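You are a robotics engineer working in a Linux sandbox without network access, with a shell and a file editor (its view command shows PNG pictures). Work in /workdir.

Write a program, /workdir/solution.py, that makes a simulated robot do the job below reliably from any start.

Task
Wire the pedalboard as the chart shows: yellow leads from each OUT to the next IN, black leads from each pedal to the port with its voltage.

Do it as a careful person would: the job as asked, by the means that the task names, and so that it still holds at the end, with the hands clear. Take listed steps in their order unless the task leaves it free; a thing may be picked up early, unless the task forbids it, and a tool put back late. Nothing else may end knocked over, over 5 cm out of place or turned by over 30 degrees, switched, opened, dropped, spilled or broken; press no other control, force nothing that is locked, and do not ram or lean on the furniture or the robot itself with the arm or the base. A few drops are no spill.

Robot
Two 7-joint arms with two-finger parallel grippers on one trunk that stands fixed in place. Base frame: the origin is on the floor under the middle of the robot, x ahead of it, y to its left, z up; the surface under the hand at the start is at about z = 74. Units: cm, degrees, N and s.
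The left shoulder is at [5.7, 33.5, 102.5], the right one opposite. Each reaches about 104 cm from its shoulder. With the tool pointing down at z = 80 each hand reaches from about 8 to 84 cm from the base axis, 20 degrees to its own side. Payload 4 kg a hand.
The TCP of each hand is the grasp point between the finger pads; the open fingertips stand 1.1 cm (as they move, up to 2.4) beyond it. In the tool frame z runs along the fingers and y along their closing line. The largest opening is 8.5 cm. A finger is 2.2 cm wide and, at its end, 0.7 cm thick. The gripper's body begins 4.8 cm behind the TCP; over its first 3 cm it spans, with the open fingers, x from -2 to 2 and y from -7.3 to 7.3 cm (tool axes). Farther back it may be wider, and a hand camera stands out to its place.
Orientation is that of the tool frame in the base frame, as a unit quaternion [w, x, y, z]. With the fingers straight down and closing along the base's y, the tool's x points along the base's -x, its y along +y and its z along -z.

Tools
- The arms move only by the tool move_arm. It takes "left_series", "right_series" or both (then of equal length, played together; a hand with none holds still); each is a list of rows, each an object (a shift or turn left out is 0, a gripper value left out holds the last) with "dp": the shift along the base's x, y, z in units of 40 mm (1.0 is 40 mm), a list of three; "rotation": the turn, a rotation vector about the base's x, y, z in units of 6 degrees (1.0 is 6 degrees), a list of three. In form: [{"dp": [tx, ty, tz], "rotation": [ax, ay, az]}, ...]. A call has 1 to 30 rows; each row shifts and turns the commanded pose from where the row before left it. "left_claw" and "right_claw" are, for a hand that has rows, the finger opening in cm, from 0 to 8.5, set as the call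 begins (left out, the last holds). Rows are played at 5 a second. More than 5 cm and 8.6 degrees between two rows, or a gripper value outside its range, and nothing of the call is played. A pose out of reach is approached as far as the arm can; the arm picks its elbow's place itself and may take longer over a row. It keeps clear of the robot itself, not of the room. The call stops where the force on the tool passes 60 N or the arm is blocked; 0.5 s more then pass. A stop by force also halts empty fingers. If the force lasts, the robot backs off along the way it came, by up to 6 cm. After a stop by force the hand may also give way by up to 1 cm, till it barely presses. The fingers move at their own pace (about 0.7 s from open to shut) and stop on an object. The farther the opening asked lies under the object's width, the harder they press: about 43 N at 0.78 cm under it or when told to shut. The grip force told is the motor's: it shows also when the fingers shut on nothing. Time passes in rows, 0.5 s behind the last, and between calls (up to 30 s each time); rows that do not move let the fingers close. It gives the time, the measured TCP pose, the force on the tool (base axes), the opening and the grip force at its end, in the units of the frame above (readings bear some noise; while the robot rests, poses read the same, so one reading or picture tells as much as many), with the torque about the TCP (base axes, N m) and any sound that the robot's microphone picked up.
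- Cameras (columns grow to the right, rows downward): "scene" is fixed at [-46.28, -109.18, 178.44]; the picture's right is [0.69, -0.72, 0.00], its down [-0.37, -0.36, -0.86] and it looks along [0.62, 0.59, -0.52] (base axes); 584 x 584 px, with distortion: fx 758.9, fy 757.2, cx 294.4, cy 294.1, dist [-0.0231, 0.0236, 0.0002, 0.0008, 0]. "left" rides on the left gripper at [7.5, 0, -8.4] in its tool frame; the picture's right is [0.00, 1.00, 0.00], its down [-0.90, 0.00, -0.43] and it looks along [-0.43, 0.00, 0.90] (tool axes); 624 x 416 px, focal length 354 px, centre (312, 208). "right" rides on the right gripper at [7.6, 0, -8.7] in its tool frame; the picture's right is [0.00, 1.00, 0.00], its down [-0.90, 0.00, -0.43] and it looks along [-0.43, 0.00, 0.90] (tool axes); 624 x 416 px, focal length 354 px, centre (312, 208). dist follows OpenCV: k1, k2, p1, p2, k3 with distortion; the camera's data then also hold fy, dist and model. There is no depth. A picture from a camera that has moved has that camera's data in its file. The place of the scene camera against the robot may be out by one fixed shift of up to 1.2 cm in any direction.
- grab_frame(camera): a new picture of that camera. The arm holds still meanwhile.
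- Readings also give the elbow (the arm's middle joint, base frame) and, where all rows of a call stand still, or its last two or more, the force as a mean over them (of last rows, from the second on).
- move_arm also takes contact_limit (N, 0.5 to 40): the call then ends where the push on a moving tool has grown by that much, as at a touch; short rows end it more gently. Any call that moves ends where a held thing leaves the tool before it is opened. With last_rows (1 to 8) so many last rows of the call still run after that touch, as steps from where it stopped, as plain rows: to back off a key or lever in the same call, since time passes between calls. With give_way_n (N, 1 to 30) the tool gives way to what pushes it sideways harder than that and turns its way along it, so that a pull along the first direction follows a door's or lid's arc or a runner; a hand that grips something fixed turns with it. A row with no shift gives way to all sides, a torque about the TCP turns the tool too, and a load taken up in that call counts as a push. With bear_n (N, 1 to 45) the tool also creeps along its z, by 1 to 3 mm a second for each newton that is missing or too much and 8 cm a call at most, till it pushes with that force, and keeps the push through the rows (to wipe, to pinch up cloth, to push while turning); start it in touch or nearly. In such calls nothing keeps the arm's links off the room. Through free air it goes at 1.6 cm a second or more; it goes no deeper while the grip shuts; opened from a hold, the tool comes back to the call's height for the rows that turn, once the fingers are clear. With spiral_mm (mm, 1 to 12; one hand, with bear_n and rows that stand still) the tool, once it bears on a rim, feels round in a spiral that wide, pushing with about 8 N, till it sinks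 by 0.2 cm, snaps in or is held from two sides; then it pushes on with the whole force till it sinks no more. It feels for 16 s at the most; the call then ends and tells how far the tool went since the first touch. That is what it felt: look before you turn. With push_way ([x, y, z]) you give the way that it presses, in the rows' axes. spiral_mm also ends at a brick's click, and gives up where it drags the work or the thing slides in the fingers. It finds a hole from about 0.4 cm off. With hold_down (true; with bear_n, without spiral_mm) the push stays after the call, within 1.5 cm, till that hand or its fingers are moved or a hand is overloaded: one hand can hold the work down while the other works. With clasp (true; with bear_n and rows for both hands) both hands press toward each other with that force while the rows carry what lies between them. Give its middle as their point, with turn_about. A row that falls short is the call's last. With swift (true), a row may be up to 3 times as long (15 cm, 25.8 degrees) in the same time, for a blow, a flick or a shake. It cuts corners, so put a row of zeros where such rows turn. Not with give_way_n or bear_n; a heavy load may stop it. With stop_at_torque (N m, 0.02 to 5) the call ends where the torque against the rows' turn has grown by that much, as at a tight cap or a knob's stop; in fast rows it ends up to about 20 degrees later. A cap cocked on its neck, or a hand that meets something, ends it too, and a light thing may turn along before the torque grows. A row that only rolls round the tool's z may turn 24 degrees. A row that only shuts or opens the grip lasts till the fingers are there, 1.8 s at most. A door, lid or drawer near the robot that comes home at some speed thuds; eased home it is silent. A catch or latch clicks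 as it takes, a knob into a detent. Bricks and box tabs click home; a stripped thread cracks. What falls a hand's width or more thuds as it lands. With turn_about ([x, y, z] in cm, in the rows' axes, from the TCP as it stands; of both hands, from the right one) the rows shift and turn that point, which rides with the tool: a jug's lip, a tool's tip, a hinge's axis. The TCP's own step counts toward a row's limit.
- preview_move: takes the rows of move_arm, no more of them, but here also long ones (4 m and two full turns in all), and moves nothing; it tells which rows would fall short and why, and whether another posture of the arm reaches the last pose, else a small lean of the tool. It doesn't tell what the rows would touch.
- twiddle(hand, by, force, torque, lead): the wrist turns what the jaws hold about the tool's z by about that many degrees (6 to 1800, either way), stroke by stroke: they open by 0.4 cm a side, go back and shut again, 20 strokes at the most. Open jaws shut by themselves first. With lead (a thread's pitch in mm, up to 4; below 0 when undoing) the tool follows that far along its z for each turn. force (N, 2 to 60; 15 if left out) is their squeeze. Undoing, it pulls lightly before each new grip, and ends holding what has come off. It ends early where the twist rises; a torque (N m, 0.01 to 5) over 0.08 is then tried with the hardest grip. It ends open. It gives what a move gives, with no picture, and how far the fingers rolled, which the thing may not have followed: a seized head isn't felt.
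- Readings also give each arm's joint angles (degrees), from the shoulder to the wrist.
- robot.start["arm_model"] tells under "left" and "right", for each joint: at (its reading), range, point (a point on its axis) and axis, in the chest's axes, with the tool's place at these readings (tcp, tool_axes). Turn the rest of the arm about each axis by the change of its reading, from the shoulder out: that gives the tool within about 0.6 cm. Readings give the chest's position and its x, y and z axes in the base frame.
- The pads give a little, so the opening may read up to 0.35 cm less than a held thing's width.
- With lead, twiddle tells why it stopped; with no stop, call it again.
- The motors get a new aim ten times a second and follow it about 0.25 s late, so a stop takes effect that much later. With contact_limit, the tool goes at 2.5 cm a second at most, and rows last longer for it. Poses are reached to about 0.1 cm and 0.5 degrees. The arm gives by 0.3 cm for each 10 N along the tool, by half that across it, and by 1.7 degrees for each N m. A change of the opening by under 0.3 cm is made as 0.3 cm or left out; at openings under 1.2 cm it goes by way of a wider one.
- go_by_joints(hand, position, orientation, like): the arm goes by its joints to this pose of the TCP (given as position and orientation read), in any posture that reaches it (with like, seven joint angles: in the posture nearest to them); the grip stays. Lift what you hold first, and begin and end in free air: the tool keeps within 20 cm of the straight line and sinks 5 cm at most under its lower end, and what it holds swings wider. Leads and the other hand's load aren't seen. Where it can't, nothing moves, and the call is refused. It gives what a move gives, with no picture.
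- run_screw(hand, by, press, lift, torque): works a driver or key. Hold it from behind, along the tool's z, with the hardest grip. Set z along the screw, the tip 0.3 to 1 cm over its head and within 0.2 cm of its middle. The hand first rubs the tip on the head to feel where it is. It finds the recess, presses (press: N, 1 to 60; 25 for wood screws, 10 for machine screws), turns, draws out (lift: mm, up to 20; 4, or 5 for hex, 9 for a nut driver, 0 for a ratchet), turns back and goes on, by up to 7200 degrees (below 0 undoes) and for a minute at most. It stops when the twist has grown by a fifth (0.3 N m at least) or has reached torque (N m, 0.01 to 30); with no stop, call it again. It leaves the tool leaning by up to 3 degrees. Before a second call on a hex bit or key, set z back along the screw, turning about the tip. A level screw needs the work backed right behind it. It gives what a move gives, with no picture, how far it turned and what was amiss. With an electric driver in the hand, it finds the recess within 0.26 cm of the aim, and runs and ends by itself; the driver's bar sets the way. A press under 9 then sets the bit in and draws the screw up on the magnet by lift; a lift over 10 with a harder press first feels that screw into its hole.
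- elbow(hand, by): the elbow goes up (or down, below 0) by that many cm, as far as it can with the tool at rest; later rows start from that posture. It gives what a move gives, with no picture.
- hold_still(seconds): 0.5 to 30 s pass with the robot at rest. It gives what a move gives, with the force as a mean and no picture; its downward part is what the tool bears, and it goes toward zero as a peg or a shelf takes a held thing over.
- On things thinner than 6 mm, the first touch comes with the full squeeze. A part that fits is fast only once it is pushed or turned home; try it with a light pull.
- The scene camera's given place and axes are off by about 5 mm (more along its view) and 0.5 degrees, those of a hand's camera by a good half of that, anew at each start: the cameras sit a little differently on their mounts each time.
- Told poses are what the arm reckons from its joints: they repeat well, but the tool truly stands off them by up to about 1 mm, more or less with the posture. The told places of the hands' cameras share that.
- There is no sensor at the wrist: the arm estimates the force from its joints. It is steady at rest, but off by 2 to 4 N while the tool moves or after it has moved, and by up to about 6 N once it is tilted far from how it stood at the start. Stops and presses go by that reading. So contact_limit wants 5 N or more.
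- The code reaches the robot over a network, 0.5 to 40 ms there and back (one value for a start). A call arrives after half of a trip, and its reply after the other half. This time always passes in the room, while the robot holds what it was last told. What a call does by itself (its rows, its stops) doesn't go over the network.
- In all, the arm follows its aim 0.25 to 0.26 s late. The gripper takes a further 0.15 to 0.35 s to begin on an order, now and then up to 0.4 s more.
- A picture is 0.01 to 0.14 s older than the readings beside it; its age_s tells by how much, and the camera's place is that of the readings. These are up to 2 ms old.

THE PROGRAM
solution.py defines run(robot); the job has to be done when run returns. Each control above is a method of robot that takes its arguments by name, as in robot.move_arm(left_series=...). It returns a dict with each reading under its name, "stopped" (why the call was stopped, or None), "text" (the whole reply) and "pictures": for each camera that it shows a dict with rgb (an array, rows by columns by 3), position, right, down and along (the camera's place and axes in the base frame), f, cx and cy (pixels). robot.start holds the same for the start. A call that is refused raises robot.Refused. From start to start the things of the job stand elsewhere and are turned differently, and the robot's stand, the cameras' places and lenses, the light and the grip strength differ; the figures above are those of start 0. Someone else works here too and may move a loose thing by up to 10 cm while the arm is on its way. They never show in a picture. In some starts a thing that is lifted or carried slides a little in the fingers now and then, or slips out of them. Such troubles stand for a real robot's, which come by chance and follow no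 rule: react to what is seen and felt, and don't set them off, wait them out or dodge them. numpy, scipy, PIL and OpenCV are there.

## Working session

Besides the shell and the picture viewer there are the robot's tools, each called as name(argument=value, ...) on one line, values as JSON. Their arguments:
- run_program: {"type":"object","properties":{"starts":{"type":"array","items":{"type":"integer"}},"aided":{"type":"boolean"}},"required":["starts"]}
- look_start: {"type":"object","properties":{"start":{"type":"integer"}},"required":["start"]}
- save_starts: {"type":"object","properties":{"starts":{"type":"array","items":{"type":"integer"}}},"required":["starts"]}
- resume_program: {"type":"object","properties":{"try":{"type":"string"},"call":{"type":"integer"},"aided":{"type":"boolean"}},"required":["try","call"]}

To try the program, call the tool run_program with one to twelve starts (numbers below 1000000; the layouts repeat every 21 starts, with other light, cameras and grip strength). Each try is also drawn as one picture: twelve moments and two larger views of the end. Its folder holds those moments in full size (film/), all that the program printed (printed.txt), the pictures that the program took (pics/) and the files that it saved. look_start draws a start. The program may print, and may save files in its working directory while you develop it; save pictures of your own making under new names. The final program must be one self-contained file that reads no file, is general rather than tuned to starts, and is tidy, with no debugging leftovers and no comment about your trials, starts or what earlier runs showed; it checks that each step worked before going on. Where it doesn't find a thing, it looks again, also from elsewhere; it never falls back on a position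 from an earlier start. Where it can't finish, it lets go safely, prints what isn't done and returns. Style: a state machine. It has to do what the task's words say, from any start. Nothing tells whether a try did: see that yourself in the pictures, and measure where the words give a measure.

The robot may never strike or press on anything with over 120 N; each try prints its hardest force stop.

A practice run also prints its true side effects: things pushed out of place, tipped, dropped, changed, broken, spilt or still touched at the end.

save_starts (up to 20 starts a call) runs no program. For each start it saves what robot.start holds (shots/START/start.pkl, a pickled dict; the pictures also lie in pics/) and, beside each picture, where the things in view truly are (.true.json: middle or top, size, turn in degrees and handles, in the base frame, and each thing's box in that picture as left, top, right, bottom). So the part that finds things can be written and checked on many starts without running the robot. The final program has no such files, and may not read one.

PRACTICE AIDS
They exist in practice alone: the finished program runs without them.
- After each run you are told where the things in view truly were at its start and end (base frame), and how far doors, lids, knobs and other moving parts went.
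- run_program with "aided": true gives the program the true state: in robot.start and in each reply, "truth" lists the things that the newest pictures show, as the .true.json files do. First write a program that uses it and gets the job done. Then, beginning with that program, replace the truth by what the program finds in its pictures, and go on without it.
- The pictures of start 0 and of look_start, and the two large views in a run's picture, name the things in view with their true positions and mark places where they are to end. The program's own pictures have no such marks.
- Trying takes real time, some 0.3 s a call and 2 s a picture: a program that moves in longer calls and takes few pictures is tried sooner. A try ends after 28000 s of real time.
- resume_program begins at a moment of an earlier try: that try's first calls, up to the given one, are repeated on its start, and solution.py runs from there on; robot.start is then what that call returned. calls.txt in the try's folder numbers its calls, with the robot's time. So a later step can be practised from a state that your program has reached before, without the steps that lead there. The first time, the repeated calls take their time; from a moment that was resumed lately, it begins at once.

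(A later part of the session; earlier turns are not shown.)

```bash
cd /workdir; for a in "21 6-7" "23 5" "27 6" "31 7" "37 6" "30 17"; do set -- $a; echo "=== $1 $2"; python3 tmp/lg.py 018_start$1 $2 | grep -v "pic\|^     \|^S[0-9]" | cut -c1-200; done
```

```text
=== 21 6-7
MOVE 6 left yellow Plug(-14.59 12.31 0.70 y84 p0 m0.98) tilt12 turn0 roll0 -> blue OUT (-10 11 y42) (-6 10 y0) (-6 10 y0)
#151 t=299.4 l[-21.82 10.19 15.37] [85 12 0] op2.24 F[0 0 0] r[-28.69 -42.63 35.96] [0 5 0] op2.24 F[1 2 0]
#153 t=300.8 l[-14.52 10.79 9.46] [84 12 0] op2.24 F[-1 0 0] r[-28.7 -42.62 35.96] [0 5 0] op2.24 F[1 2 0]
   seen Plug(-14.34 12.33 0.70 y84 p0 m0.99)
#155 t=302.3 l[-14.4 11.66 4.36] [84 12 0] op2.24 F[0 1 0]
#156 t=304.9 l[-14.38 11.7 2.74] [84 12 0] op2.24 F[0 0 2] {cl: 6.0} STOP stopped in row 11 (left hand): touch
#157 t=305.7 l[-14.41 11.72 2.84] [84 12 0] op2.24 F[0 0 1]
#158 t=306.8 l[-14.4 11.72 2.85] [84 12 0] op1.41 F[0 0 1]
#159 t=308.3 l[-14.32 11.66 5.7 ] [84 12 0] op0.00 F[0 -1 -1] {cl: 14.0} STOP stopped in row 2 (left hand): the held thing left the tool
CARRY -> LET_GO cpu 0.0 SETBACK
#160 t=309.4 l[-14.31 11.66 5.71] [84 12 0] op2.21 F[1 -1 -1]
#161 t=311.2 l[-14.7 11.67 8.73] [84 12 0] op2.21 F[0 0 -2] {cl: 14.0}
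#162 t=312.5 l[-16.38 11.65 14.68] [84 12 0] op2.21 F[1 1 -1]
#163 t=315.4 l[-24.97 17.91 40.96] [0 8 0] op2.21 F[0 0 0] r[-24.96 -28.11 41. ] [0 8 0] op2.24 F[-2 0 1]
#166 t=318.2 l[-25. 26.87 41.01] [0 8 0] op2.21 F[1 0 1] r[-24.98 -19.07 40.99] [0 8 0] op2.24 F[1 0 0]
#169 t=323.8 l[-24.99 6.06 41.09] [0 8 0] op2.21 F[0 1 0] r[-24.99 -39.85 41.03] [0 8 0] op2.24 F[1 0 0]
MOVE 7 left yellow Plug(-16.67 11.61 0.70 y92 p0 m0.98) tilt20 turn0 roll0 -> blue OUT (-10 11 y46) (-6 10 y0) (-6 10 y0)
#173 t=333.2 l[-23.57 6.7 15.01] [92 20 0] op2.21 F[0 1 0] r[-28.7 -42.81 35.96] [0 5 0] op2.24 F[0 0 1]
#175 t=334.6 l[-16.39 8.98 9.31] [92 20 0] op2.21 F[-1 -1 0] r[-28.76 -42.7 35.97] [0 5 0] op2.24 F[1 0 1]
   seen Plug(-16.52 11.55 0.70 y92 p0 m0.99)
#177 t=336.0 l[-16.53 10.61 4.38] [92 20 0] op2.21 F[1 -1 0]
#178 t=338.8 l[-16.49 10.6 2.8 ] [92 20 0] op2.21 F[0 0 1] {cl: 6.0} STOP stopped in row 11 (left hand): touch
#179 t=339.5 l[-16.49 10.59 2.93] [92 20 0] op2.21 F[0 0 0]
#180 t=340.6 l[-16.49 10.59 2.94] [92 20 0] op1.41 F[0 0 0]
#181 t=341.8 l[-16.44 10.61 5.19] [92 20 0] op0.00 F[0 0 -1] {cl: 14.0} STOP stopped in row 2 (left hand): the held thing left the tool
CARRY -> LET_GO cpu 0.0 SETBACK
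#182 t=343.1 l[-16.45 10.61 5.16] [92 20 0] op2.21 F[0 0 -1]
#183 t=344.9 l[-16.85 10.57 8.16] [92 20 0] op2.21 F[0 -2 -2] {cl: 14.0}
#184 t=346.9 l[-18.46 10.62 14.06] [92 20 0] op2.21 F[-1 -1 0]
#185 t=350.2 l[-24.98 17.95 41.03] [0 8 0] op2.21 F[1 0 0] r[-25. -28.12 41.03] [0 8 0] op2.24 F[0 2 3]
#188 t=352.9 l[-25.02 26.91 40.98] [0 8 0] op2.21 F[2 0 1] r[-25.01 -19.04 40.98] [0 8 0] op2.24 F[0 1 0]
#191 t=358.4 l[-25.04 5.96 41.04] [0 8 0] op2.21 F[1 1 0] r[-24.96 -40.03 40.96] [0 8 0] op2.24 F[0 -1 1]
=== 23 5
MOVE 5 left yellow Plug(-12.25 14.59 0.70 y81 p0 m0.98) tilt12 turn0 roll0 -> blue OUT (-10 13 y41) (-6 11 y0) (-6 11 y0)
#108 t=199.5 l[-19.55 12.82 15.41] [81 12 0] op2.36 F[-3 1 1] r[-28.78 -41.75 36.03] [0 5 0] op2.24 F[-1 1 1]
#110 t=200.9 l[-12.51 13.18 9.39] [81 12 0] op2.36 F[-2 0 0] r[-28.86 -41.59 36.04] [0 5 0] op2.24 F[0 1 1]
   seen Plug(-12.28 14.61 0.70 y81 p0 m0.98)
#112 t=202.3 l[-12.38 13.98 4.26] [81 12 0] op2.36 F[-2 1 1]
#113 t=205.2 l[-12.32 13.97 2.63] [81 12 0] op2.32 F[-3 0 2] {cl: 6.0} STOP stopped in row 11 (left hand): touch
#114 t=205.9 l[-12.33 13.96 2.72] [81 12 0] op2.36 F[-2 0 0]
#115 t=207.0 l[-12.32 13.96 2.73] [81 12 0] op1.40 F[-2 0 0]
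#116 t=209.8 l[-12.09 13.81 8.5 ] [78 12 0] op0.00 F[-1 1 -1] {cl: 14.0} STOP stopped in row 4 (left hand): the held thing left the tool
CARRY -> LET_GO cpu 0.0 SETBACK
#117 t=211.1 l[-12.1 13.83 8.47] [78 12 0] op2.20 F[-2 1 -1]
#118 t=213.0 l[-12.47 13.84 11.5 ] [78 12 0] op2.20 F[-2 0 1] {cl: 14.0}
#119 t=215.1 l[-14.1 13.83 17.42] [78 12 0] op2.20 F[-2 0 -1]
#120 t=217.9 l[-24.99 19.01 40.95] [0 8 0] op2.20 F[-1 0 0] r[-25.02 -26.98 40.99] [0 8 0] op2.24 F[0 0 -1]
=== 27 6
MOVE 6 left yellow Plug(-9.04 10.56 0.70 y-95 p0 m0.98) tilt12 turn0 roll0 -> green IN (-9 3 y-90) (-9 3 y-90) (-6 -4 y0) (-6 -4 y0)
#109 t=200.5 l[-15.76 13.95 15.47] [-95 12 0] op2.32 F[1 0 2] r[-72.18 -46.68 36.09] [-45 5 0] op8.51 F[0 0 0]
#111 t=201.9 l[-8.93 12.05 9.41] [-95 12 0] op2.32 F[0 1 3] r[-72.23 -46.78 36.11] [-45 5 0] op8.51 F[0 1 -1]
   seen Plug(-8.95 10.54 0.70 y-96 p0 m0.96)
#113 t=203.5 l[-8.89 11.27 4.32] [-96 12 0] op2.32 F[1 0 2]
#114 t=206.5 l[-8.89 11.12 2.62] [-95 12 0] op2.32 F[1 0 3] {cl: 6.0} STOP stopped in row 11 (left hand): touch
#115 t=207.2 l[-8.89 11.13 2.73] [-95 12 0] op2.32 F[1 1 1]
#116 t=208.3 l[-8.9 11.13 2.72] [-95 12 0] op1.40 F[1 1 1]
#117 t=212.4 l[-8.8 7.66 8.47] [-93 12 0] op0.00 F[2 1 2] {cl: 14.0} STOP stopped in row 5 (left hand): the held thing left the tool
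CARRY -> LET_GO cpu 0.0 SETBACK
#118 t=213.5 l[-8.8 7.65 8.47] [-93 12 0] op2.21 F[2 1 2]
#119 t=215.2 l[-9.2 7.62 11.48] [-93 12 0] op2.21 F[2 1 -1] {cl: 14.0}
#120 t=216.5 l[-10.8 7.74 17.54] [-93 12 0] op2.21 F[1 0 0]
#121 t=219.6 l[-25.04 25.65 40.82] [0 8 0] op2.21 F[0 -1 0] r[-30.02 -20.12 41.05] [0 12 0] op8.51 F[-1 0 0]
=== 31 7
MOVE 7 left yellow Plug(-7.01 21.39 0.70 y-77 p0 m0.98) tilt12 turn0 roll0 -> blue IN (-10 19 y-39) (-6 17 y0) (-6 17 y0)
#150 t=273.2 l[-14.4 22.63 15.45] [-77 12 0] op2.26 F[2 -1 -2] r[-28.76 -41.84 36.02] [0 5 0] op2.26 F[1 3 2]
#152 t=274.6 l[-7.16 22.92 9.57] [-77 12 0] op2.26 F[0 -2 -1] r[-28.81 -41.99 36.03] [0 5 0] op2.26 F[1 3 1]
   seen Plug(-6.90 21.42 0.70 y-78 p0 m0.98)
#154 t=276.0 l[-7.09 22.04 4.25] [-78 12 0] op2.26 F[2 -1 -1]
#155 t=278.6 l[-7.1 22.05 2.76] [-78 12 0] op2.26 F[1 -1 0] {cl: 6.0} STOP stopped in row 11 (left hand): touch
#156 t=279.4 l[-7.11 22.05 2.85] [-78 12 0] op2.26 F[0 0 -1]
#157 t=280.5 l[-7.11 22.05 2.85] [-78 12 0] op1.41 F[0 0 -1]
#158 t=283.7 l[-7.99 21.22 8.48] [-64 12 0] op0.00 F[2 1 0] {cl: 14.0} STOP stopped in row 6 (left hand): the held thing left the tool
CARRY -> LET_GO cpu 0.0 SETBACK
#159 t=284.8 l[-7.99 21.23 8.48] [-64 12 0] op2.18 F[2 0 -1]
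#160 t=286.5 l[-8.42 21.25 11.51] [-64 12 0] op2.18 F[1 -1 -3] {cl: 14.0}
#161 t=287.9 l[-9.91 21.23 17.43] [-64 12 0] op2.18 F[1 0 -4]
#162 t=290.2 l[-25.11 18.75 41.09] [0 8 0] op2.18 F[0 0 -2] r[-25.01 -27.37 41. ] [0 8 0] op2.26 F[0 2 0]
=== 37 6
MOVE 6 left yellow Plug(-17.20 13.49 0.70 y91 p0 m0.98) tilt12 turn0 roll0 -> blue OUT (-10 13 y45) (-6 12 y0) (-6 12 y0)
#123 t=234.6 l[-24.19 10.63 15.33] [91 12 0] op2.24 F[0 0 0] r[-28.67 -35.63 36.17] [0 5 0] op2.24 F[0 -1 0]
#125 t=236.6 l[-17.26 11.91 9.65] [91 12 0] op2.24 F[-1 0 0] r[-28.67 -35.58 36.1 ] [0 5 0] op2.24 F[-2 -1 0]
   seen Plug(-17.23 13.58 0.70 y91 p0 m0.98)
#127 t=238.0 l[-17.21 12.98 4.14] [91 12 0] op2.24 F[0 0 -1]
#128 t=240.8 l[-17.13 12.97 2.52] [91 12 0] op2.24 F[1 0 2] {cl: 6.0} STOP stopped in row 10 (left hand): touch
#129 t=241.5 l[-17.14 12.99 2.63] [91 12 0] op2.24 F[1 0 0]
#130 t=243.3 l[-17.17 13.01 2.64] [91 12 0] op1.36 F[2 -1 2]
#131 t=246.1 l[-16.98 12.9 8.36] [90 12 0] op0.00 F[0 0 0] {cl: 14.0} STOP stopped in row 4 (left hand): the held thing left the tool
CARRY -> LET_GO cpu 0.0 SETBACK
#132 t=247.4 l[-16.98 12.91 8.35] [90 12 0] op2.21 F[0 0 0]
#133 t=249.2 l[-17.35 12.84 11.41] [90 12 0] op2.21 F[0 0 -1] {cl: 14.0}
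#134 t=250.5 l[-19.06 12.97 17.37] [90 12 0] op2.21 F[0 0 0]
#135 t=253.4 l[-24.95 19.9 40.93] [0 8 0] op2.21 F[0 -1 -1] r[-24.99 -26.08 41. ] [0 8 0] op2.24 F[-2 -1 1]
=== 30 17
MOVE 17 right black Piece(-7.62 -38.37 0.17 y88 p0 m1.00) tilt0 turn-0 roll0 -> lay (-14 -35 y88) (-14 -35 y88)
#342 t=604.8 l[-28.93 42.73 36.1 ] [0 5 0] op1.96 F[2 -1 0] r[-14.67 -38.22 15.4 ] [88 0 0] op1.44 F[1 1 -3]
#344 t=605.9 l[-28.84 42.77 36.15] [0 5 0] op1.96 F[2 -1 0] r[-7.82 -38.48 9.41] [88 0 0] op1.44 F[0 0 0]
   seen Piece(-7.79 -38.42 0.18 y89 p0 m0.96)
#346 t=607.2 r[-7.81 -38.62 4.1 ] [89 0 0] op1.44 F[1 1 -2]
#347 t=610.0 r[-7.81 -38.53 2.47] [89 0 0] op1.44 F[-1 1 0] {cl: 6.0} STOP stopped in row 11 (right hand): touch
#348 t=610.7 r[-7.79 -38.52 2.56] [89 0 0] op1.44 F[-2 1 0]
#349 t=611.8 r[-7.79 -38.53 2.58] [89 0 0] op0.20 F[-2 1 0]
#350 t=617.6 r[-13.67 -35.54 8.86] [87 0 0] op0.08 F[0 0 0] {cl: 14.0}
CARRY -> LET_GO cpu 0.0 SETBACK
#351 t=618.7 r[-13.67 -35.53 8.85] [87 0 0] op1.28 F[0 0 0]
#352 t=620.5 r[-14.05 -35.51 11.86] [87 0 0] op1.28 F[-1 1 -3] {cl: 14.0}
#353 t=621.8 r[-15.69 -35.59 17.91] [87 0 0] op1.28 F[1 1 -1]
#354 t=624.7 l[-25.02 20.2 40.96] [0 8 0] op1.96 F[0 -2 0] r[-25.05 -25.72 40.91] [0 8 0] op1.28 F[-1 2 -2]
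#357 t=627.1 l[-24.95 29.27 40.98] [0 8 0] op1.96 F[0 -2 0] r[-24.92 -16.74 40.99] [0 8 0] op1.28 F[0 2 -1]
#360 t=631.6 l[-25.06 8.19 40.99] [0 8 0] op1.96 F[0 -1 -1] r[-25.08 -37.78 40.95] [0 8 0] op1.28 F[1 3 -3]
```

```bash
cd /workdir; cat tmp/t_ins.py; python3 tmp/t_ins.py black 018_ | cut -c1-220
```

```text
import sys,re,glob
kind=sys.argv[1]; runs=sorted(sum([glob.glob('/workdir/runs/'+a+'*') for a in sys.argv[2:]],[]))
for run in runs:
    T=open(run+'/log.txt').read().split('MOVE ')[1:]
    for t in T:
        h=t.split('\n')[0]
        if kind not in h or '-> lay' in h or 'CARRY -> AIM' not in t: continue
        body=t[t.index('CARRY -> AIM'):]; body=re.split(r'-> (LET_GO|WITHDRAW)',body)[0]
        P=re.findall(r'#\d+ t=\S+ move [lr]\[(\S+) +(\S+) +(\S+) ?\] \[ ?(\S+) (\S+) (\S+)\] op\S+ F\[(\S+) (\S+) (\S+)\](.*)',body)
        if not P: continue
        u0,v0,h0=map(float,P[0][:3]); s=''
        for p in P[1:7]:
            tag='S' if "'bear_n': 9" in p[9] else 'R' if 'bear_n' in p[9] else 'p' if 'contact' in p[9] else None
            if tag: s+=' %s%.2f'%(tag,float(p[0])-u0-0.6)+('(%.2f,%.2f)'%(float(p[1])-v0,float(p[2])-h0) if tag=='S' else '')+('|' if 'STOP' in p[9] else '[%s]'%p[6])+('SNAP' if 'snap' in p[9] else '')
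        ok='snap' in body
        print(run[-2:],h.split()[0],h.split()[1][0],re.search(r'tilt(\S+)',h)[1],h.split('-> ')[1].split(' (')[0].replace(' ',''),'p'+re.search(r'seen.* p(\S+)',t)[1],'sl'+re.search(r'slide (\S+)',t)[1],s,'' if ok else 'FAIL')
21 17 l 20 red9V p0 sl0.08  p0.27| S0.54(-0.12,-0.38)[-6] p0.93| R0.96[-15] p1.69[-26] FAIL
21 18 l 12 red9V p-19 sl-0.08  p0.47| S0.97(-0.10,0.03)|SNAP p0.98| 
21 19 l 12 grey9V p0 sl0.08  p0.50| S0.69(0.34,0.88)[-8] p1.55[-21] R1.67[-18] p1.70[-28] FAIL
21 20 l 20 grey9V p-19 sl0.32  p0.40| S0.97(0.02,0.04)|SNAP p1.06| 
21 22 r 28 blue12V p0 sl0.00  p0.28| S0.60(-0.18,-0.37)[-9] p0.97[-24] R0.92[-14] p1.67[-23] FAIL
21 24 l 20 blue12V p0 sl0.00  p0.41| S1.04(0.16,0.51)| p1.58[-12] R1.59[-15] p1.62[-27] FAIL
21 31 r 12 grey12V p0 sl0.16  p0.57| p1.11[-20]SNAP 
22 10 l 12 red9V p0 sl0.12  p0.39| S0.84(0.13,-0.24)|SNAP p1.03[-21] 
22 12 r 12 grey9V p0 sl0.20  p0.34| S0.91(-0.29,-0.04)|SNAP p1.08| 
22 13 r 20 blue12V p0 sl0.12  p0.33| S0.78(0.05,-0.13)[-9] p1.35[-25]SNAP 
22 16 r 12 grey12V p0 sl0.12  p0.37| S0.64(-0.29,0.02)[-9] p0.88| R0.91[-16] p1.27[-32] FAIL
22 18 r 12 grey18V p0 sl0.00  p0.40| S0.62(-0.27,-0.05)[-8] p1.12|SNAP 
22 20 r 12 green18V p0 sl0.16  p0.40| S0.83(-0.05,-0.10)|SNAP p1.02| 
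23 10 l 6 red9V p0 sl-0.08  p0.61| p0.99[-22]SNAP 
23 11 l 12 grey9V p0 sl0.12  p0.56| p1.24[-20]SNAP 
23 13 r 20 blue12V p0 sl0.12  p0.40| S0.84(-0.18,-0.22)[-8] p1.18[-25] R1.20[-18] p1.65[-25] FAIL
23 15 l 20 blue12V p-12 sl-0.12  p0.28| S0.72(-0.06,0.03)|SNAP p0.81| 
23 18 r 12 grey12V p0 sl0.16  p0.49| p1.06[-22]SNAP 
23 19 r 12 grey18V p0 sl0.44  p0.39| S0.83(0.07,-1.36)[-12] p1.43[-20] R1.60[-13] p1.77[-22] FAIL
25 11 l 12 red9V p0 sl0.32  p0.46| S1.03(0.09,-0.23)|SNAP p1.07| 
25 12 r 12 grey9V p0 sl0.04  p0.36| S0.63(-0.16,0.02)[-9] p1.15|SNAP 
25 22 r 20 blue12V p0 sl0.16  p0.55| p1.23|SNAP 
25 26 r 12 grey12V p0 sl0.04  p0.70|SNAP p0.91[-19] 
25 27 r 12 grey18V p0 sl0.16  p0.48| S1.08(-0.19,0.05)[-4]SNAP p1.20| 
25 30 r 12 green18V p0 sl0.08  p0.44| S0.69(-0.11,-0.28)[-9] p1.13[-28] R1.06[-15] p1.23[-34] FAIL
25 31 r 28 green18V p0 sl0.08  p0.56| p1.06|SNAP 
27 13 l 12 red9V p0 sl-0.08  p0.34| S0.49(-0.04,-0.11)[-9] p0.78[-27] R0.75[-15] p1.23[-30] FAIL
27 17 l 20 grey9V p0 sl-0.04  p0.30| S0.75(0.16,-0.05)[-5] p1.21|SNAP 
27 18 l 6 red9V p0 sl-0.16  p0.49| S1.12(0.03,-0.07)|SNAP p1.16[-21] 
27 20 l 20 blue12V p0 sl-0.04  p0.30| S0.64(-0.21,-0.16)[-6] p0.80| R0.86[-16] p1.35[-28] FAIL
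27 24 l 12 blue12V p0 sl0.12  p0.63| p1.13[-20]SNAP 
27 25 l 12 grey12V p0 sl0.00  p0.42| S0.66(-0.51,0.29)[-9] p0.88[-27] R1.74| p1.75[-5] FAIL
27 27 l 12 grey18V p0 sl0.04  p0.61| p1.12[-15]SNAP 
27 31 l 12 green18V p0 sl0.08  p0.32| S1.13(-0.84,0.32)| p1.77[-3] FAIL
27 32 l 20 green18V p0 sl0.00  p0.51| p1.11[-15]SNAP 
30 9 l 12 red9V p0 sl0.12  p0.41| S0.94(0.05,-0.19)|SNAP p0.99| 
30 15 l 20 grey9V p0 sl0.36  p0.42| S1.03(0.24,-0.01)|SNAP p1.13[-17] 
30 27 l 20 blue12V p-17 sl-0.12  p-0.22| S0.23(-0.12,0.21)| p0.68|SNAP 
30 28 r 12 grey12V p0 sl0.00  p0.36| S1.15(-0.13,0.15)|SNAP p1.22[-21] 
30 30 r 12 grey18V p0 sl0.44  p0.26| S0.88(0.06,-0.15)| p1.37[-21]SNAP 
30 32 r 12 green18V p0 sl-0.04  p0.44| S0.68(0.03,-0.08)[-10] p0.81[-30] R0.75[-15] p0.85[-30] FAIL
30 33 r 20 green18V p0 sl0.00  p0.31| S1.04(-0.21,-0.17)|SNAP p1.12[-17] 
31 11 l 12 red9V p0 sl0.20  p0.29| S0.53(-0.11,-0.03)[-6] p1.32[-24]SNAP 
31 19 l 12 grey9V p-20 sl-0.68  p1.01| S1.14(-0.45,-0.32)[-7] FAIL
31 20 r 12 grey9V p0 sl-0.08  p0.14| S0.62(-0.04,0.42)| p0.64| R0.66[-16] p1.85[-27]SNAP 
31 22 r 28 blue12V p0 sl0.04  p0.39| S0.78(-0.31,-0.63)[-6] p1.13[-23] R1.18[-15] p1.62[-22] FAIL
33 10 l 12 red9V p0 sl0.24  p0.71| p1.23[-21]SNAP 
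33 11 r 12 grey9V p0 sl0.24  p0.58| p1.10[-19]SNAP 
33 12 r 20 blue12V p0 sl0.04  p0.45| S0.78(-0.08,-0.64)[-10] p1.14[-24] R1.08[-16] p1.63[-23] FAIL
33 13 l 12 blue12V p0 sl-0.40  p0.31| S0.53(-0.17,-0.05)[-8] FAIL
33 14 l 20 blue12V p0 sl0.00  p0.44| S0.74(-0.14,-0.38)[-7] p0.94| R0.94[-17] p1.37[-33] FAIL
33 17 l 20 blue12V p0 sl0.00  p0.51| S0.81(-0.31,-0.30)[-9] p1.07[-28] R1.01[-17] p1.33[-34] FAIL
33 27 r 12 grey12V p0 sl0.16  p0.47| S0.66(-0.17,0.03)[-9] p1.22[-27]SNAP 
36 9 r 20 red9V p0 sl0.28  p0.75| p1.31[-15]SNAP 
36 10 r 12 grey9V p0 sl0.20  p0.57| p1.17[-20]SNAP 
36 11 r 12 blue12V p0 sl0.16  p0.74| p1.25[-22]SNAP 
36 12 r 12 grey12V p0 sl0.12  p0.48| p0.99|SNAP 
36 13 r 12 grey18V p0 sl0.24  p0.49| p1.16[-17]SNAP 
36 14 r 12 green18V p0 sl0.20  p0.71| p1.25[-24]SNAP 
37 13 l 12 red9V p0 sl0.08  p0.60| p1.11[-23]SNAP 
37 14 r 12 grey9V p0 sl0.36  p0.42| p1.11[-18]SNAP 
37 16 r 20 blue12V p0 sl0.04  p0.40| S0.78(-0.02,-0.33)[-12] p1.18[-26] R1.11[-16] p1.42[-32] FAIL
37 21 r 12 grey12V p0 sl0.12  p0.45| S0.66(-0.09,-0.06)[-11] p1.19[-30]SNAP 
37 30 r 12 grey12V p-13 sl0.08  p0.35| S0.84(0.05,-0.16)| p1.34|SNAP 
37 33 l 20 blue12V p0 sl0.00  p0.52| S1.71(0.24,0.71)| p1.97[-9] R1.98[-16] p2.01[-23] FAIL
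37 35 l 12 blue12V p-20 sl0.40  p0.44| S1.47(-0.15,-0.28)|SNAP p1.49[-15] 
37 36 r 12 grey18V p0 sl0.28  p0.67| p1.16[-20]SNAP 
37 37 r 12 green18V p0 sl0.28  p0.48| S0.85(-0.22,0.59)[-10] p1.46[-24]SNAP 
40 9 r 20 red9V p0 sl-0.04  p0.44| S0.79(-0.22,-0.38)[-10] p1.11[-25] R1.08[-17] p1.36[-30] FAIL
40 10 r 12 grey9V p0 sl0.20  p0.42| S0.57(-0.26,-0.09)[-10] p1.11[-27] R1.06[-16] p1.27[-31] FAIL
40 11 r 20 grey9V p-16 sl0.08  p0.58| p1.07|SNAP 
40 12 l 6 red9V p0 sl-0.16  p0.36| S1.05(-0.11,0.18)|SNAP p1.08| 
40 13 r 12 blue12V p0 sl0.04  p0.42| S1.22(0.00,-0.28)|SNAP p1.27[-20] 
40 14 r 12 grey12V p0 sl0.24  p0.43| S0.72(-0.21,-0.15)[-10] p0.97[-30] R0.88[-15] p1.68[-26] FAIL
40 15 r 20 grey12V p-19 sl1.04  p1.26[-6] p1.69[-7] 
40 18 r 12 grey18V p0 sl0.24  p0.61| p1.17[-19]SNAP 
40 19 r 12 green18V p0 sl0.12  p0.37| S0.60(-0.23,-0.13)[-7] p0.96| R1.02[-16] p1.80[-23] FAIL
41 10 l 12 red9V p0 sl0.36  p0.64| p1.17|SNAP 
41 11 r 12 grey9V p0 sl0.32  p0.42| S0.67(-0.14,0.02)[-8] p1.20[-24]SNAP 
41 12 r 20 blue12V p0 sl0.08  p0.46| S0.74(-0.22,-0.56)[-10] p1.18[-25] R1.08[-16] p1.50[-24] FAIL
41 17 r 12 grey12V p0 sl0.28  p0.72| p1.00[-20]SNAP 
41 23 l 20 blue12V p0 sl0.20  p0.49| S1.09(-0.05,0.14)|SNAP p1.22[-17] 
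41 25 r 28 grey18V p0 sl0.00  p0.38| S0.65(-0.07,-0.59)[-8] p0.78| R1.13[-15] p1.30[-32] FAIL
41 30 r 12 green18V p0 sl0.28  p0.43| p1.04[-25]SNAP 
```

```bash
cd /workdir; python3 tmp/sv.py 018_start30:9,10,11,12,13,14,15,16 018_start31:10,11,12,13,18,19
```

```text
(no output)
```

View /workdir/tmp/v.png

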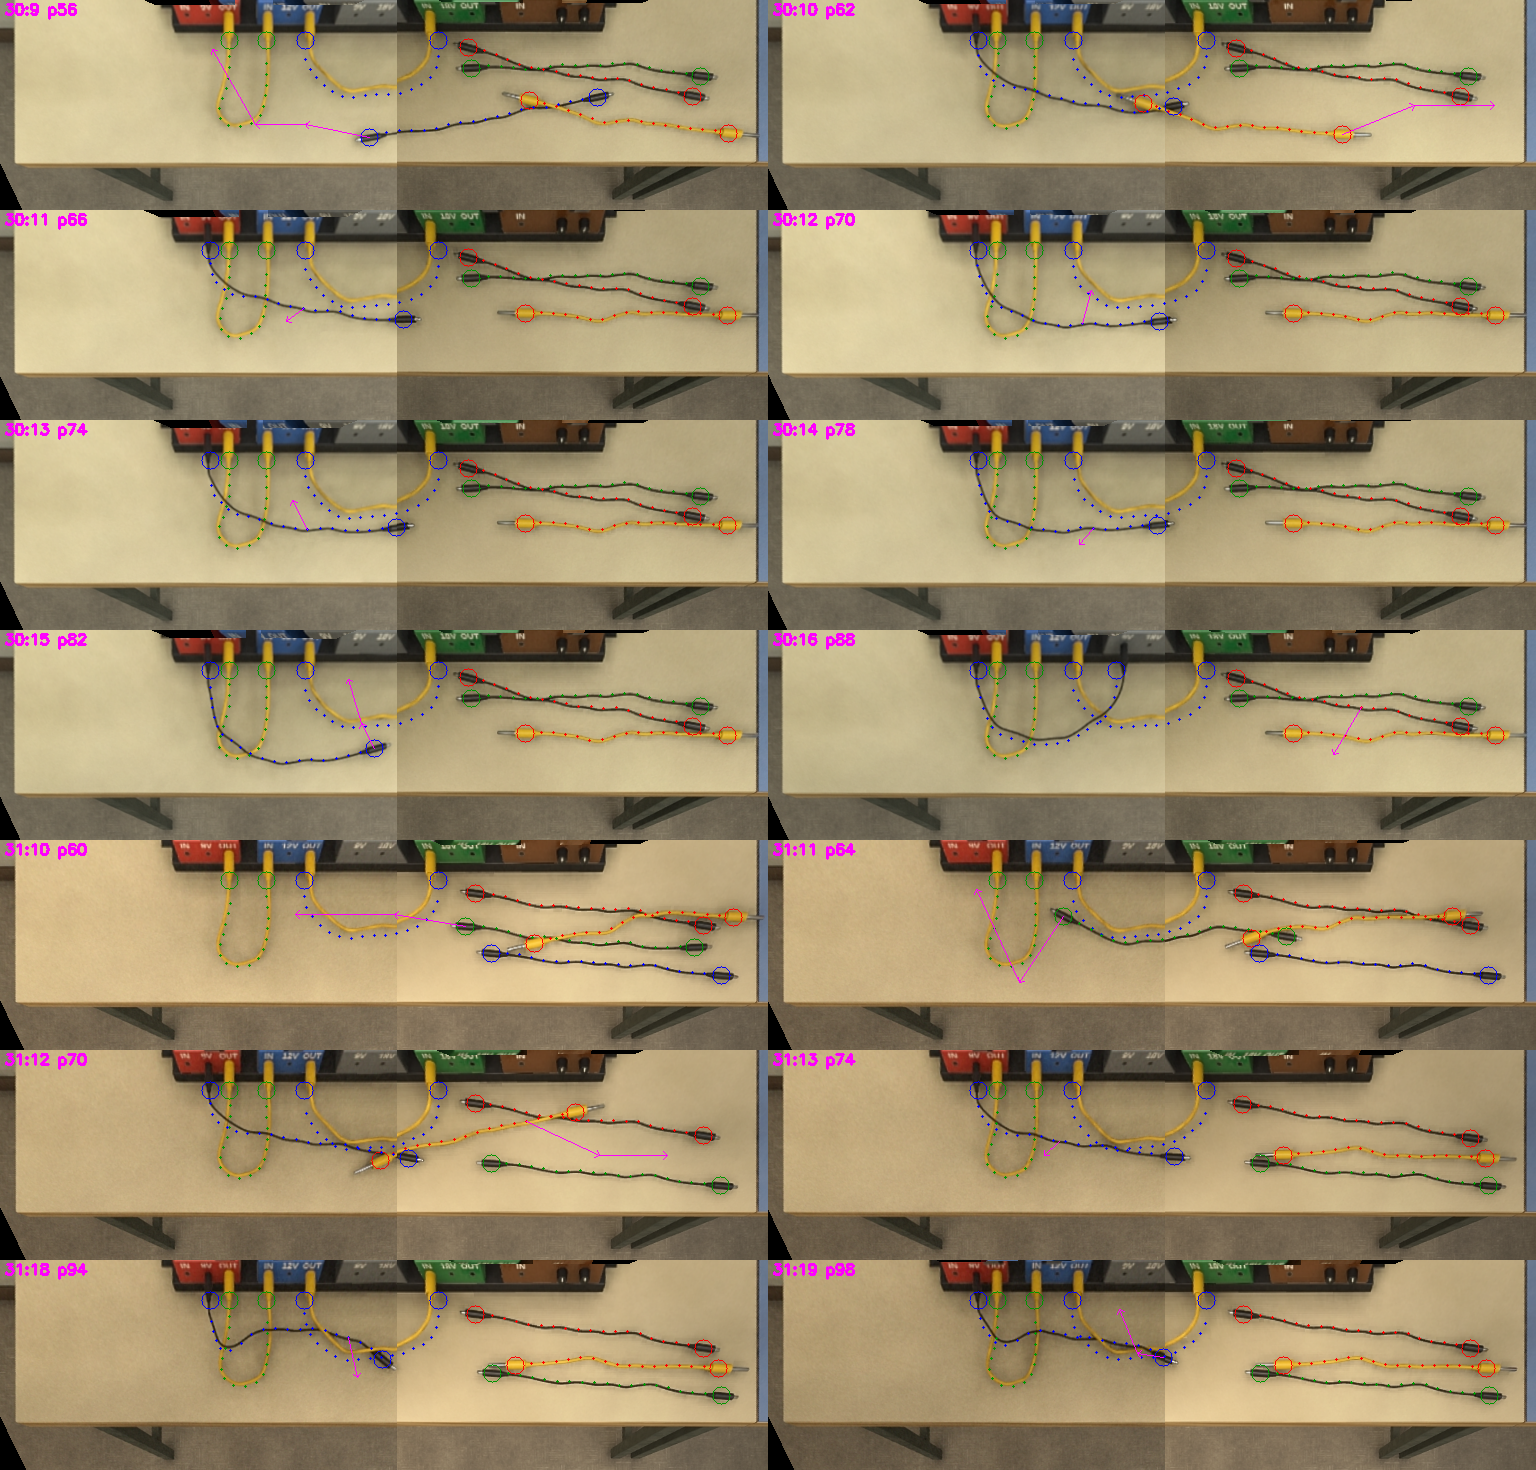

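```bash
cd /workdir; python3 tmp/lg.py 017_start6 12 | cut -c1-220; cat tmp/mm.py; ls runs/017_start6 | head -30
```

```text
MOVE 12 left black Plug(-11.32 9.14 0.55 y-74 p0 m0.95) tilt12 turn0 roll0 -> grey 9V (-12 12 y-37) (-5 15 y0) (-4 15 y0)
#241 t=378.5 l[-18.85 9.99 15.45] [-74 12 0] op1.96 F[0 -1 -2] r[-72.02 -42.2 36.14] [-45 5 0] op8.51 F[0 -1 1]
#242 pic 70 left LOOK
#243 t=379.8 l[-11.77 10.52 9.49] [-74 12 0] op1.96 F[2 -2 1] r[-72.06 -42.35 36.15] [-45 5 0] op8.51 F[1 1 0]
#244 pic 71 left LOOK
   seen Plug(-11.31 9.07 0.55 y-76 p0 m0.88)
#245 t=381.1 l[-11.44 9.73 4.25] [-76 12 0] op1.96 F[-1 0 0]
#246 t=384.0 l[-11.39 9.72 2.55] [-76 12 0] op1.96 F[0 -2 1] {cl: 6.0} STOP stopped in row 11 (left hand): touch
#247 t=384.7 l[-11.41 9.72 2.66] [-76 12 0] op1.96 F[1 -2 0]
#248 t=386.0 l[-11.4 9.71 2.66] [-76 12 0] op1.12 F[1 -2 0]
#249 t=389.4 l[-4.99 13.03 6.24] [-2 12 -1] op1.12 F[-2 -30 -5]
#250 t=390.5 l[-8.89 12.62 6.33] [-2 13 -1] op1.12 F[10 -29 -8]
CARRY -> LAY_DOWN cpu 0.0 SETBACK
#251 t=391.4 l[-9.49 12.74 3.89] [-2 12 0] op1.12 F[12 -28 -1]
#252 t=392.6 l[-9.58 13.8 3.77] [-1 12 1] op2.13 F[10 -24 0]
#253 t=395.2 l[-9.56 12.04 9.59] [-4 12 -2] op2.03 F[16 -11 -19]  STOP stopped in row 6 (left hand): the force on the tool passed its limit at 69 N (the readings are from after the stop)
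#254 t=396.1 l[-9.29 12.11 10.28] [-5 12 -3] op2.07 F[20 -15 -28] r[-69.08 -40.64 36.54] [-42 6 0] op8.51 F[1 3 0]  STOP stopped in row 3 (left hand): the force on the tool passed its limit at 70 N (the readings are from
#255 t=397.3 l[-9.32 12.06 10.52] [-6 11 -3] op2.03 F[19 -14 -29]  STOP stopped in row 2 (left hand): the force on the tool passed its limit at 80 N (the readings are from after the stop)
#256 t=400.9 r[-30.24 -15.7 41.17] [0 12 0] op8.51 F[0 1 -2]
#257 pic 72 left SURVEY
#258 pic 73 right SURVEY
#259 t=404.3 l[-9.17 12.29 10.76] [-7 11 -4] op1.99 F[19 -23 -33] r[-30.11 -14.09 41.04] [0 12 1] op8.51 F[1 3 -1]  STOP stopped in row 2 (left hand): the force on the tool passed its limit at 76 N (the readings are from
#260 t=405.2 l[-9.17 12.27 11.04] [-8 11 -4] op1.92 F[22 -23 -35]  STOP stopped in row 2 (left hand): the force on the tool passed its limit at 94 N (the readings are from after the stop)
#261 t=407.4 r[-29.93 -6.55 40.97] [0 12 0] op8.51 F[0 -1 0]
#262 pic 74 left SURVEY
#263 pic 75 right SURVEY
#264 t=410.9 l[-9.06 12.14 10.97] [-9 10 -5] op1.67 F[20 -13 -32] r[-30.33 -8.25 41.03] [-1 12 -1] op8.51 F[0 -5 2]  STOP stopped in row 2 (left hand): the force on the tool passed its limit at 68 N (the readings are fro
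#265 t=412.2 l[-9.06 12.2 11.07] [-9 10 -5] op1.67 F[21 -18 -34]  STOP stopped in row 2 (left hand): the force on the tool passed its limit at 81 N (the readings are from after the stop)
#266 t=414.5 r[-35.97 -27.6 40.98] [0 17 0] op8.51 F[1 -1 0]
#267 pic 76 left SURVEY
#268 pic 77 right SURVEY
S12 edges [-20.8  69.  -50.6] ok=False
      yellow Plug(-13.38 -43.20 0.70 y-92 p0 m0.98) Plug(-13.21 -10.68 0.70 y92 p0 m0.98)
      yellow blue OUT(-1.55 22.08 4.10 y0 p0 m1.00) Plug(-31.03 26.46 0.27 y180 p0 m0.00)
      black Plug(-9.18 12.31 0.55 y-39 p0 m0.95) red 9V(-1.55 37.19 4.10 y0 p0 m1.00)
      black Plug(-10.18 -42.07 0.55 y-97 p0 m0.92) Plug(-6.03 -5.34 0.55 y83 p0 m0.95)
      black Plug(-15.84 10.27 0.55 y90 p0 m0.92) Plug(-13.71 -27.03 0.55 y-90 p0 m0.93)
import sys,pickle,cv2,numpy as np
# usage: mm.py cols scale run:idx,idx ...
cols=int(sys.argv[1]); sc=float(sys.argv[2]); ims=[]
for a in sys.argv[3:]:
    run,idx=a.split(':')
    for i in idx.split(','):
        d=pickle.load(open(f'runs/{run}/p{int(i):03d}.pkl','rb')); im=np.ascontiguousarray(d['rgb'][:,:,::-1])
        if d['cam']!='scene': im=cv2.rotate(im,cv2.ROTATE_180)
        else: im=cv2.resize(im[97:486],(624,416))
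        im=cv2.resize(im,None,fx=sc,fy=sc,interpolation=cv2.INTER_CUBIC if sc>1 else cv2.INTER_AREA)
        cv2.putText(im,run.split('start')[-1]+':'+i+' '+d['cam'][0]+' '+str(d.get('tag','')),(5,18),0,.55,(255,0,255),2); ims.append(im)
while len(ims)%cols: ims.append(np.zeros_like(ims[0]))
cv2.imwrite('tmp/v.png',np.vstack([np.hstack(ims[i:i+cols]) for i in range(0,len(ims),cols)]))
cal2.pkl
calls.txt
film
film.png
log.txt
p000.pkl
p001.pkl
p002.pkl
p003.pkl
p004.pkl
p005.pkl
p006.pkl
p007.pkl
p008.pkl
p009.pkl
p010.pkl
p011.pkl
p012.pkl
p013.pkl
p014.pkl
p015.pkl
p016.pkl
p017.pkl
p018.pkl
p019.pkl
p020.pkl
p021.pkl
p022.pkl
p023.pkl
p024.pkl
```

```bash
cd /workdir; python3 tmp/sv.py 018_start25:1,2,12,13,20,21 018_start30:17,18,19,20,25,26 018_start27:27,28,29,30,33,34,35,36
```

```text
(no output)
```

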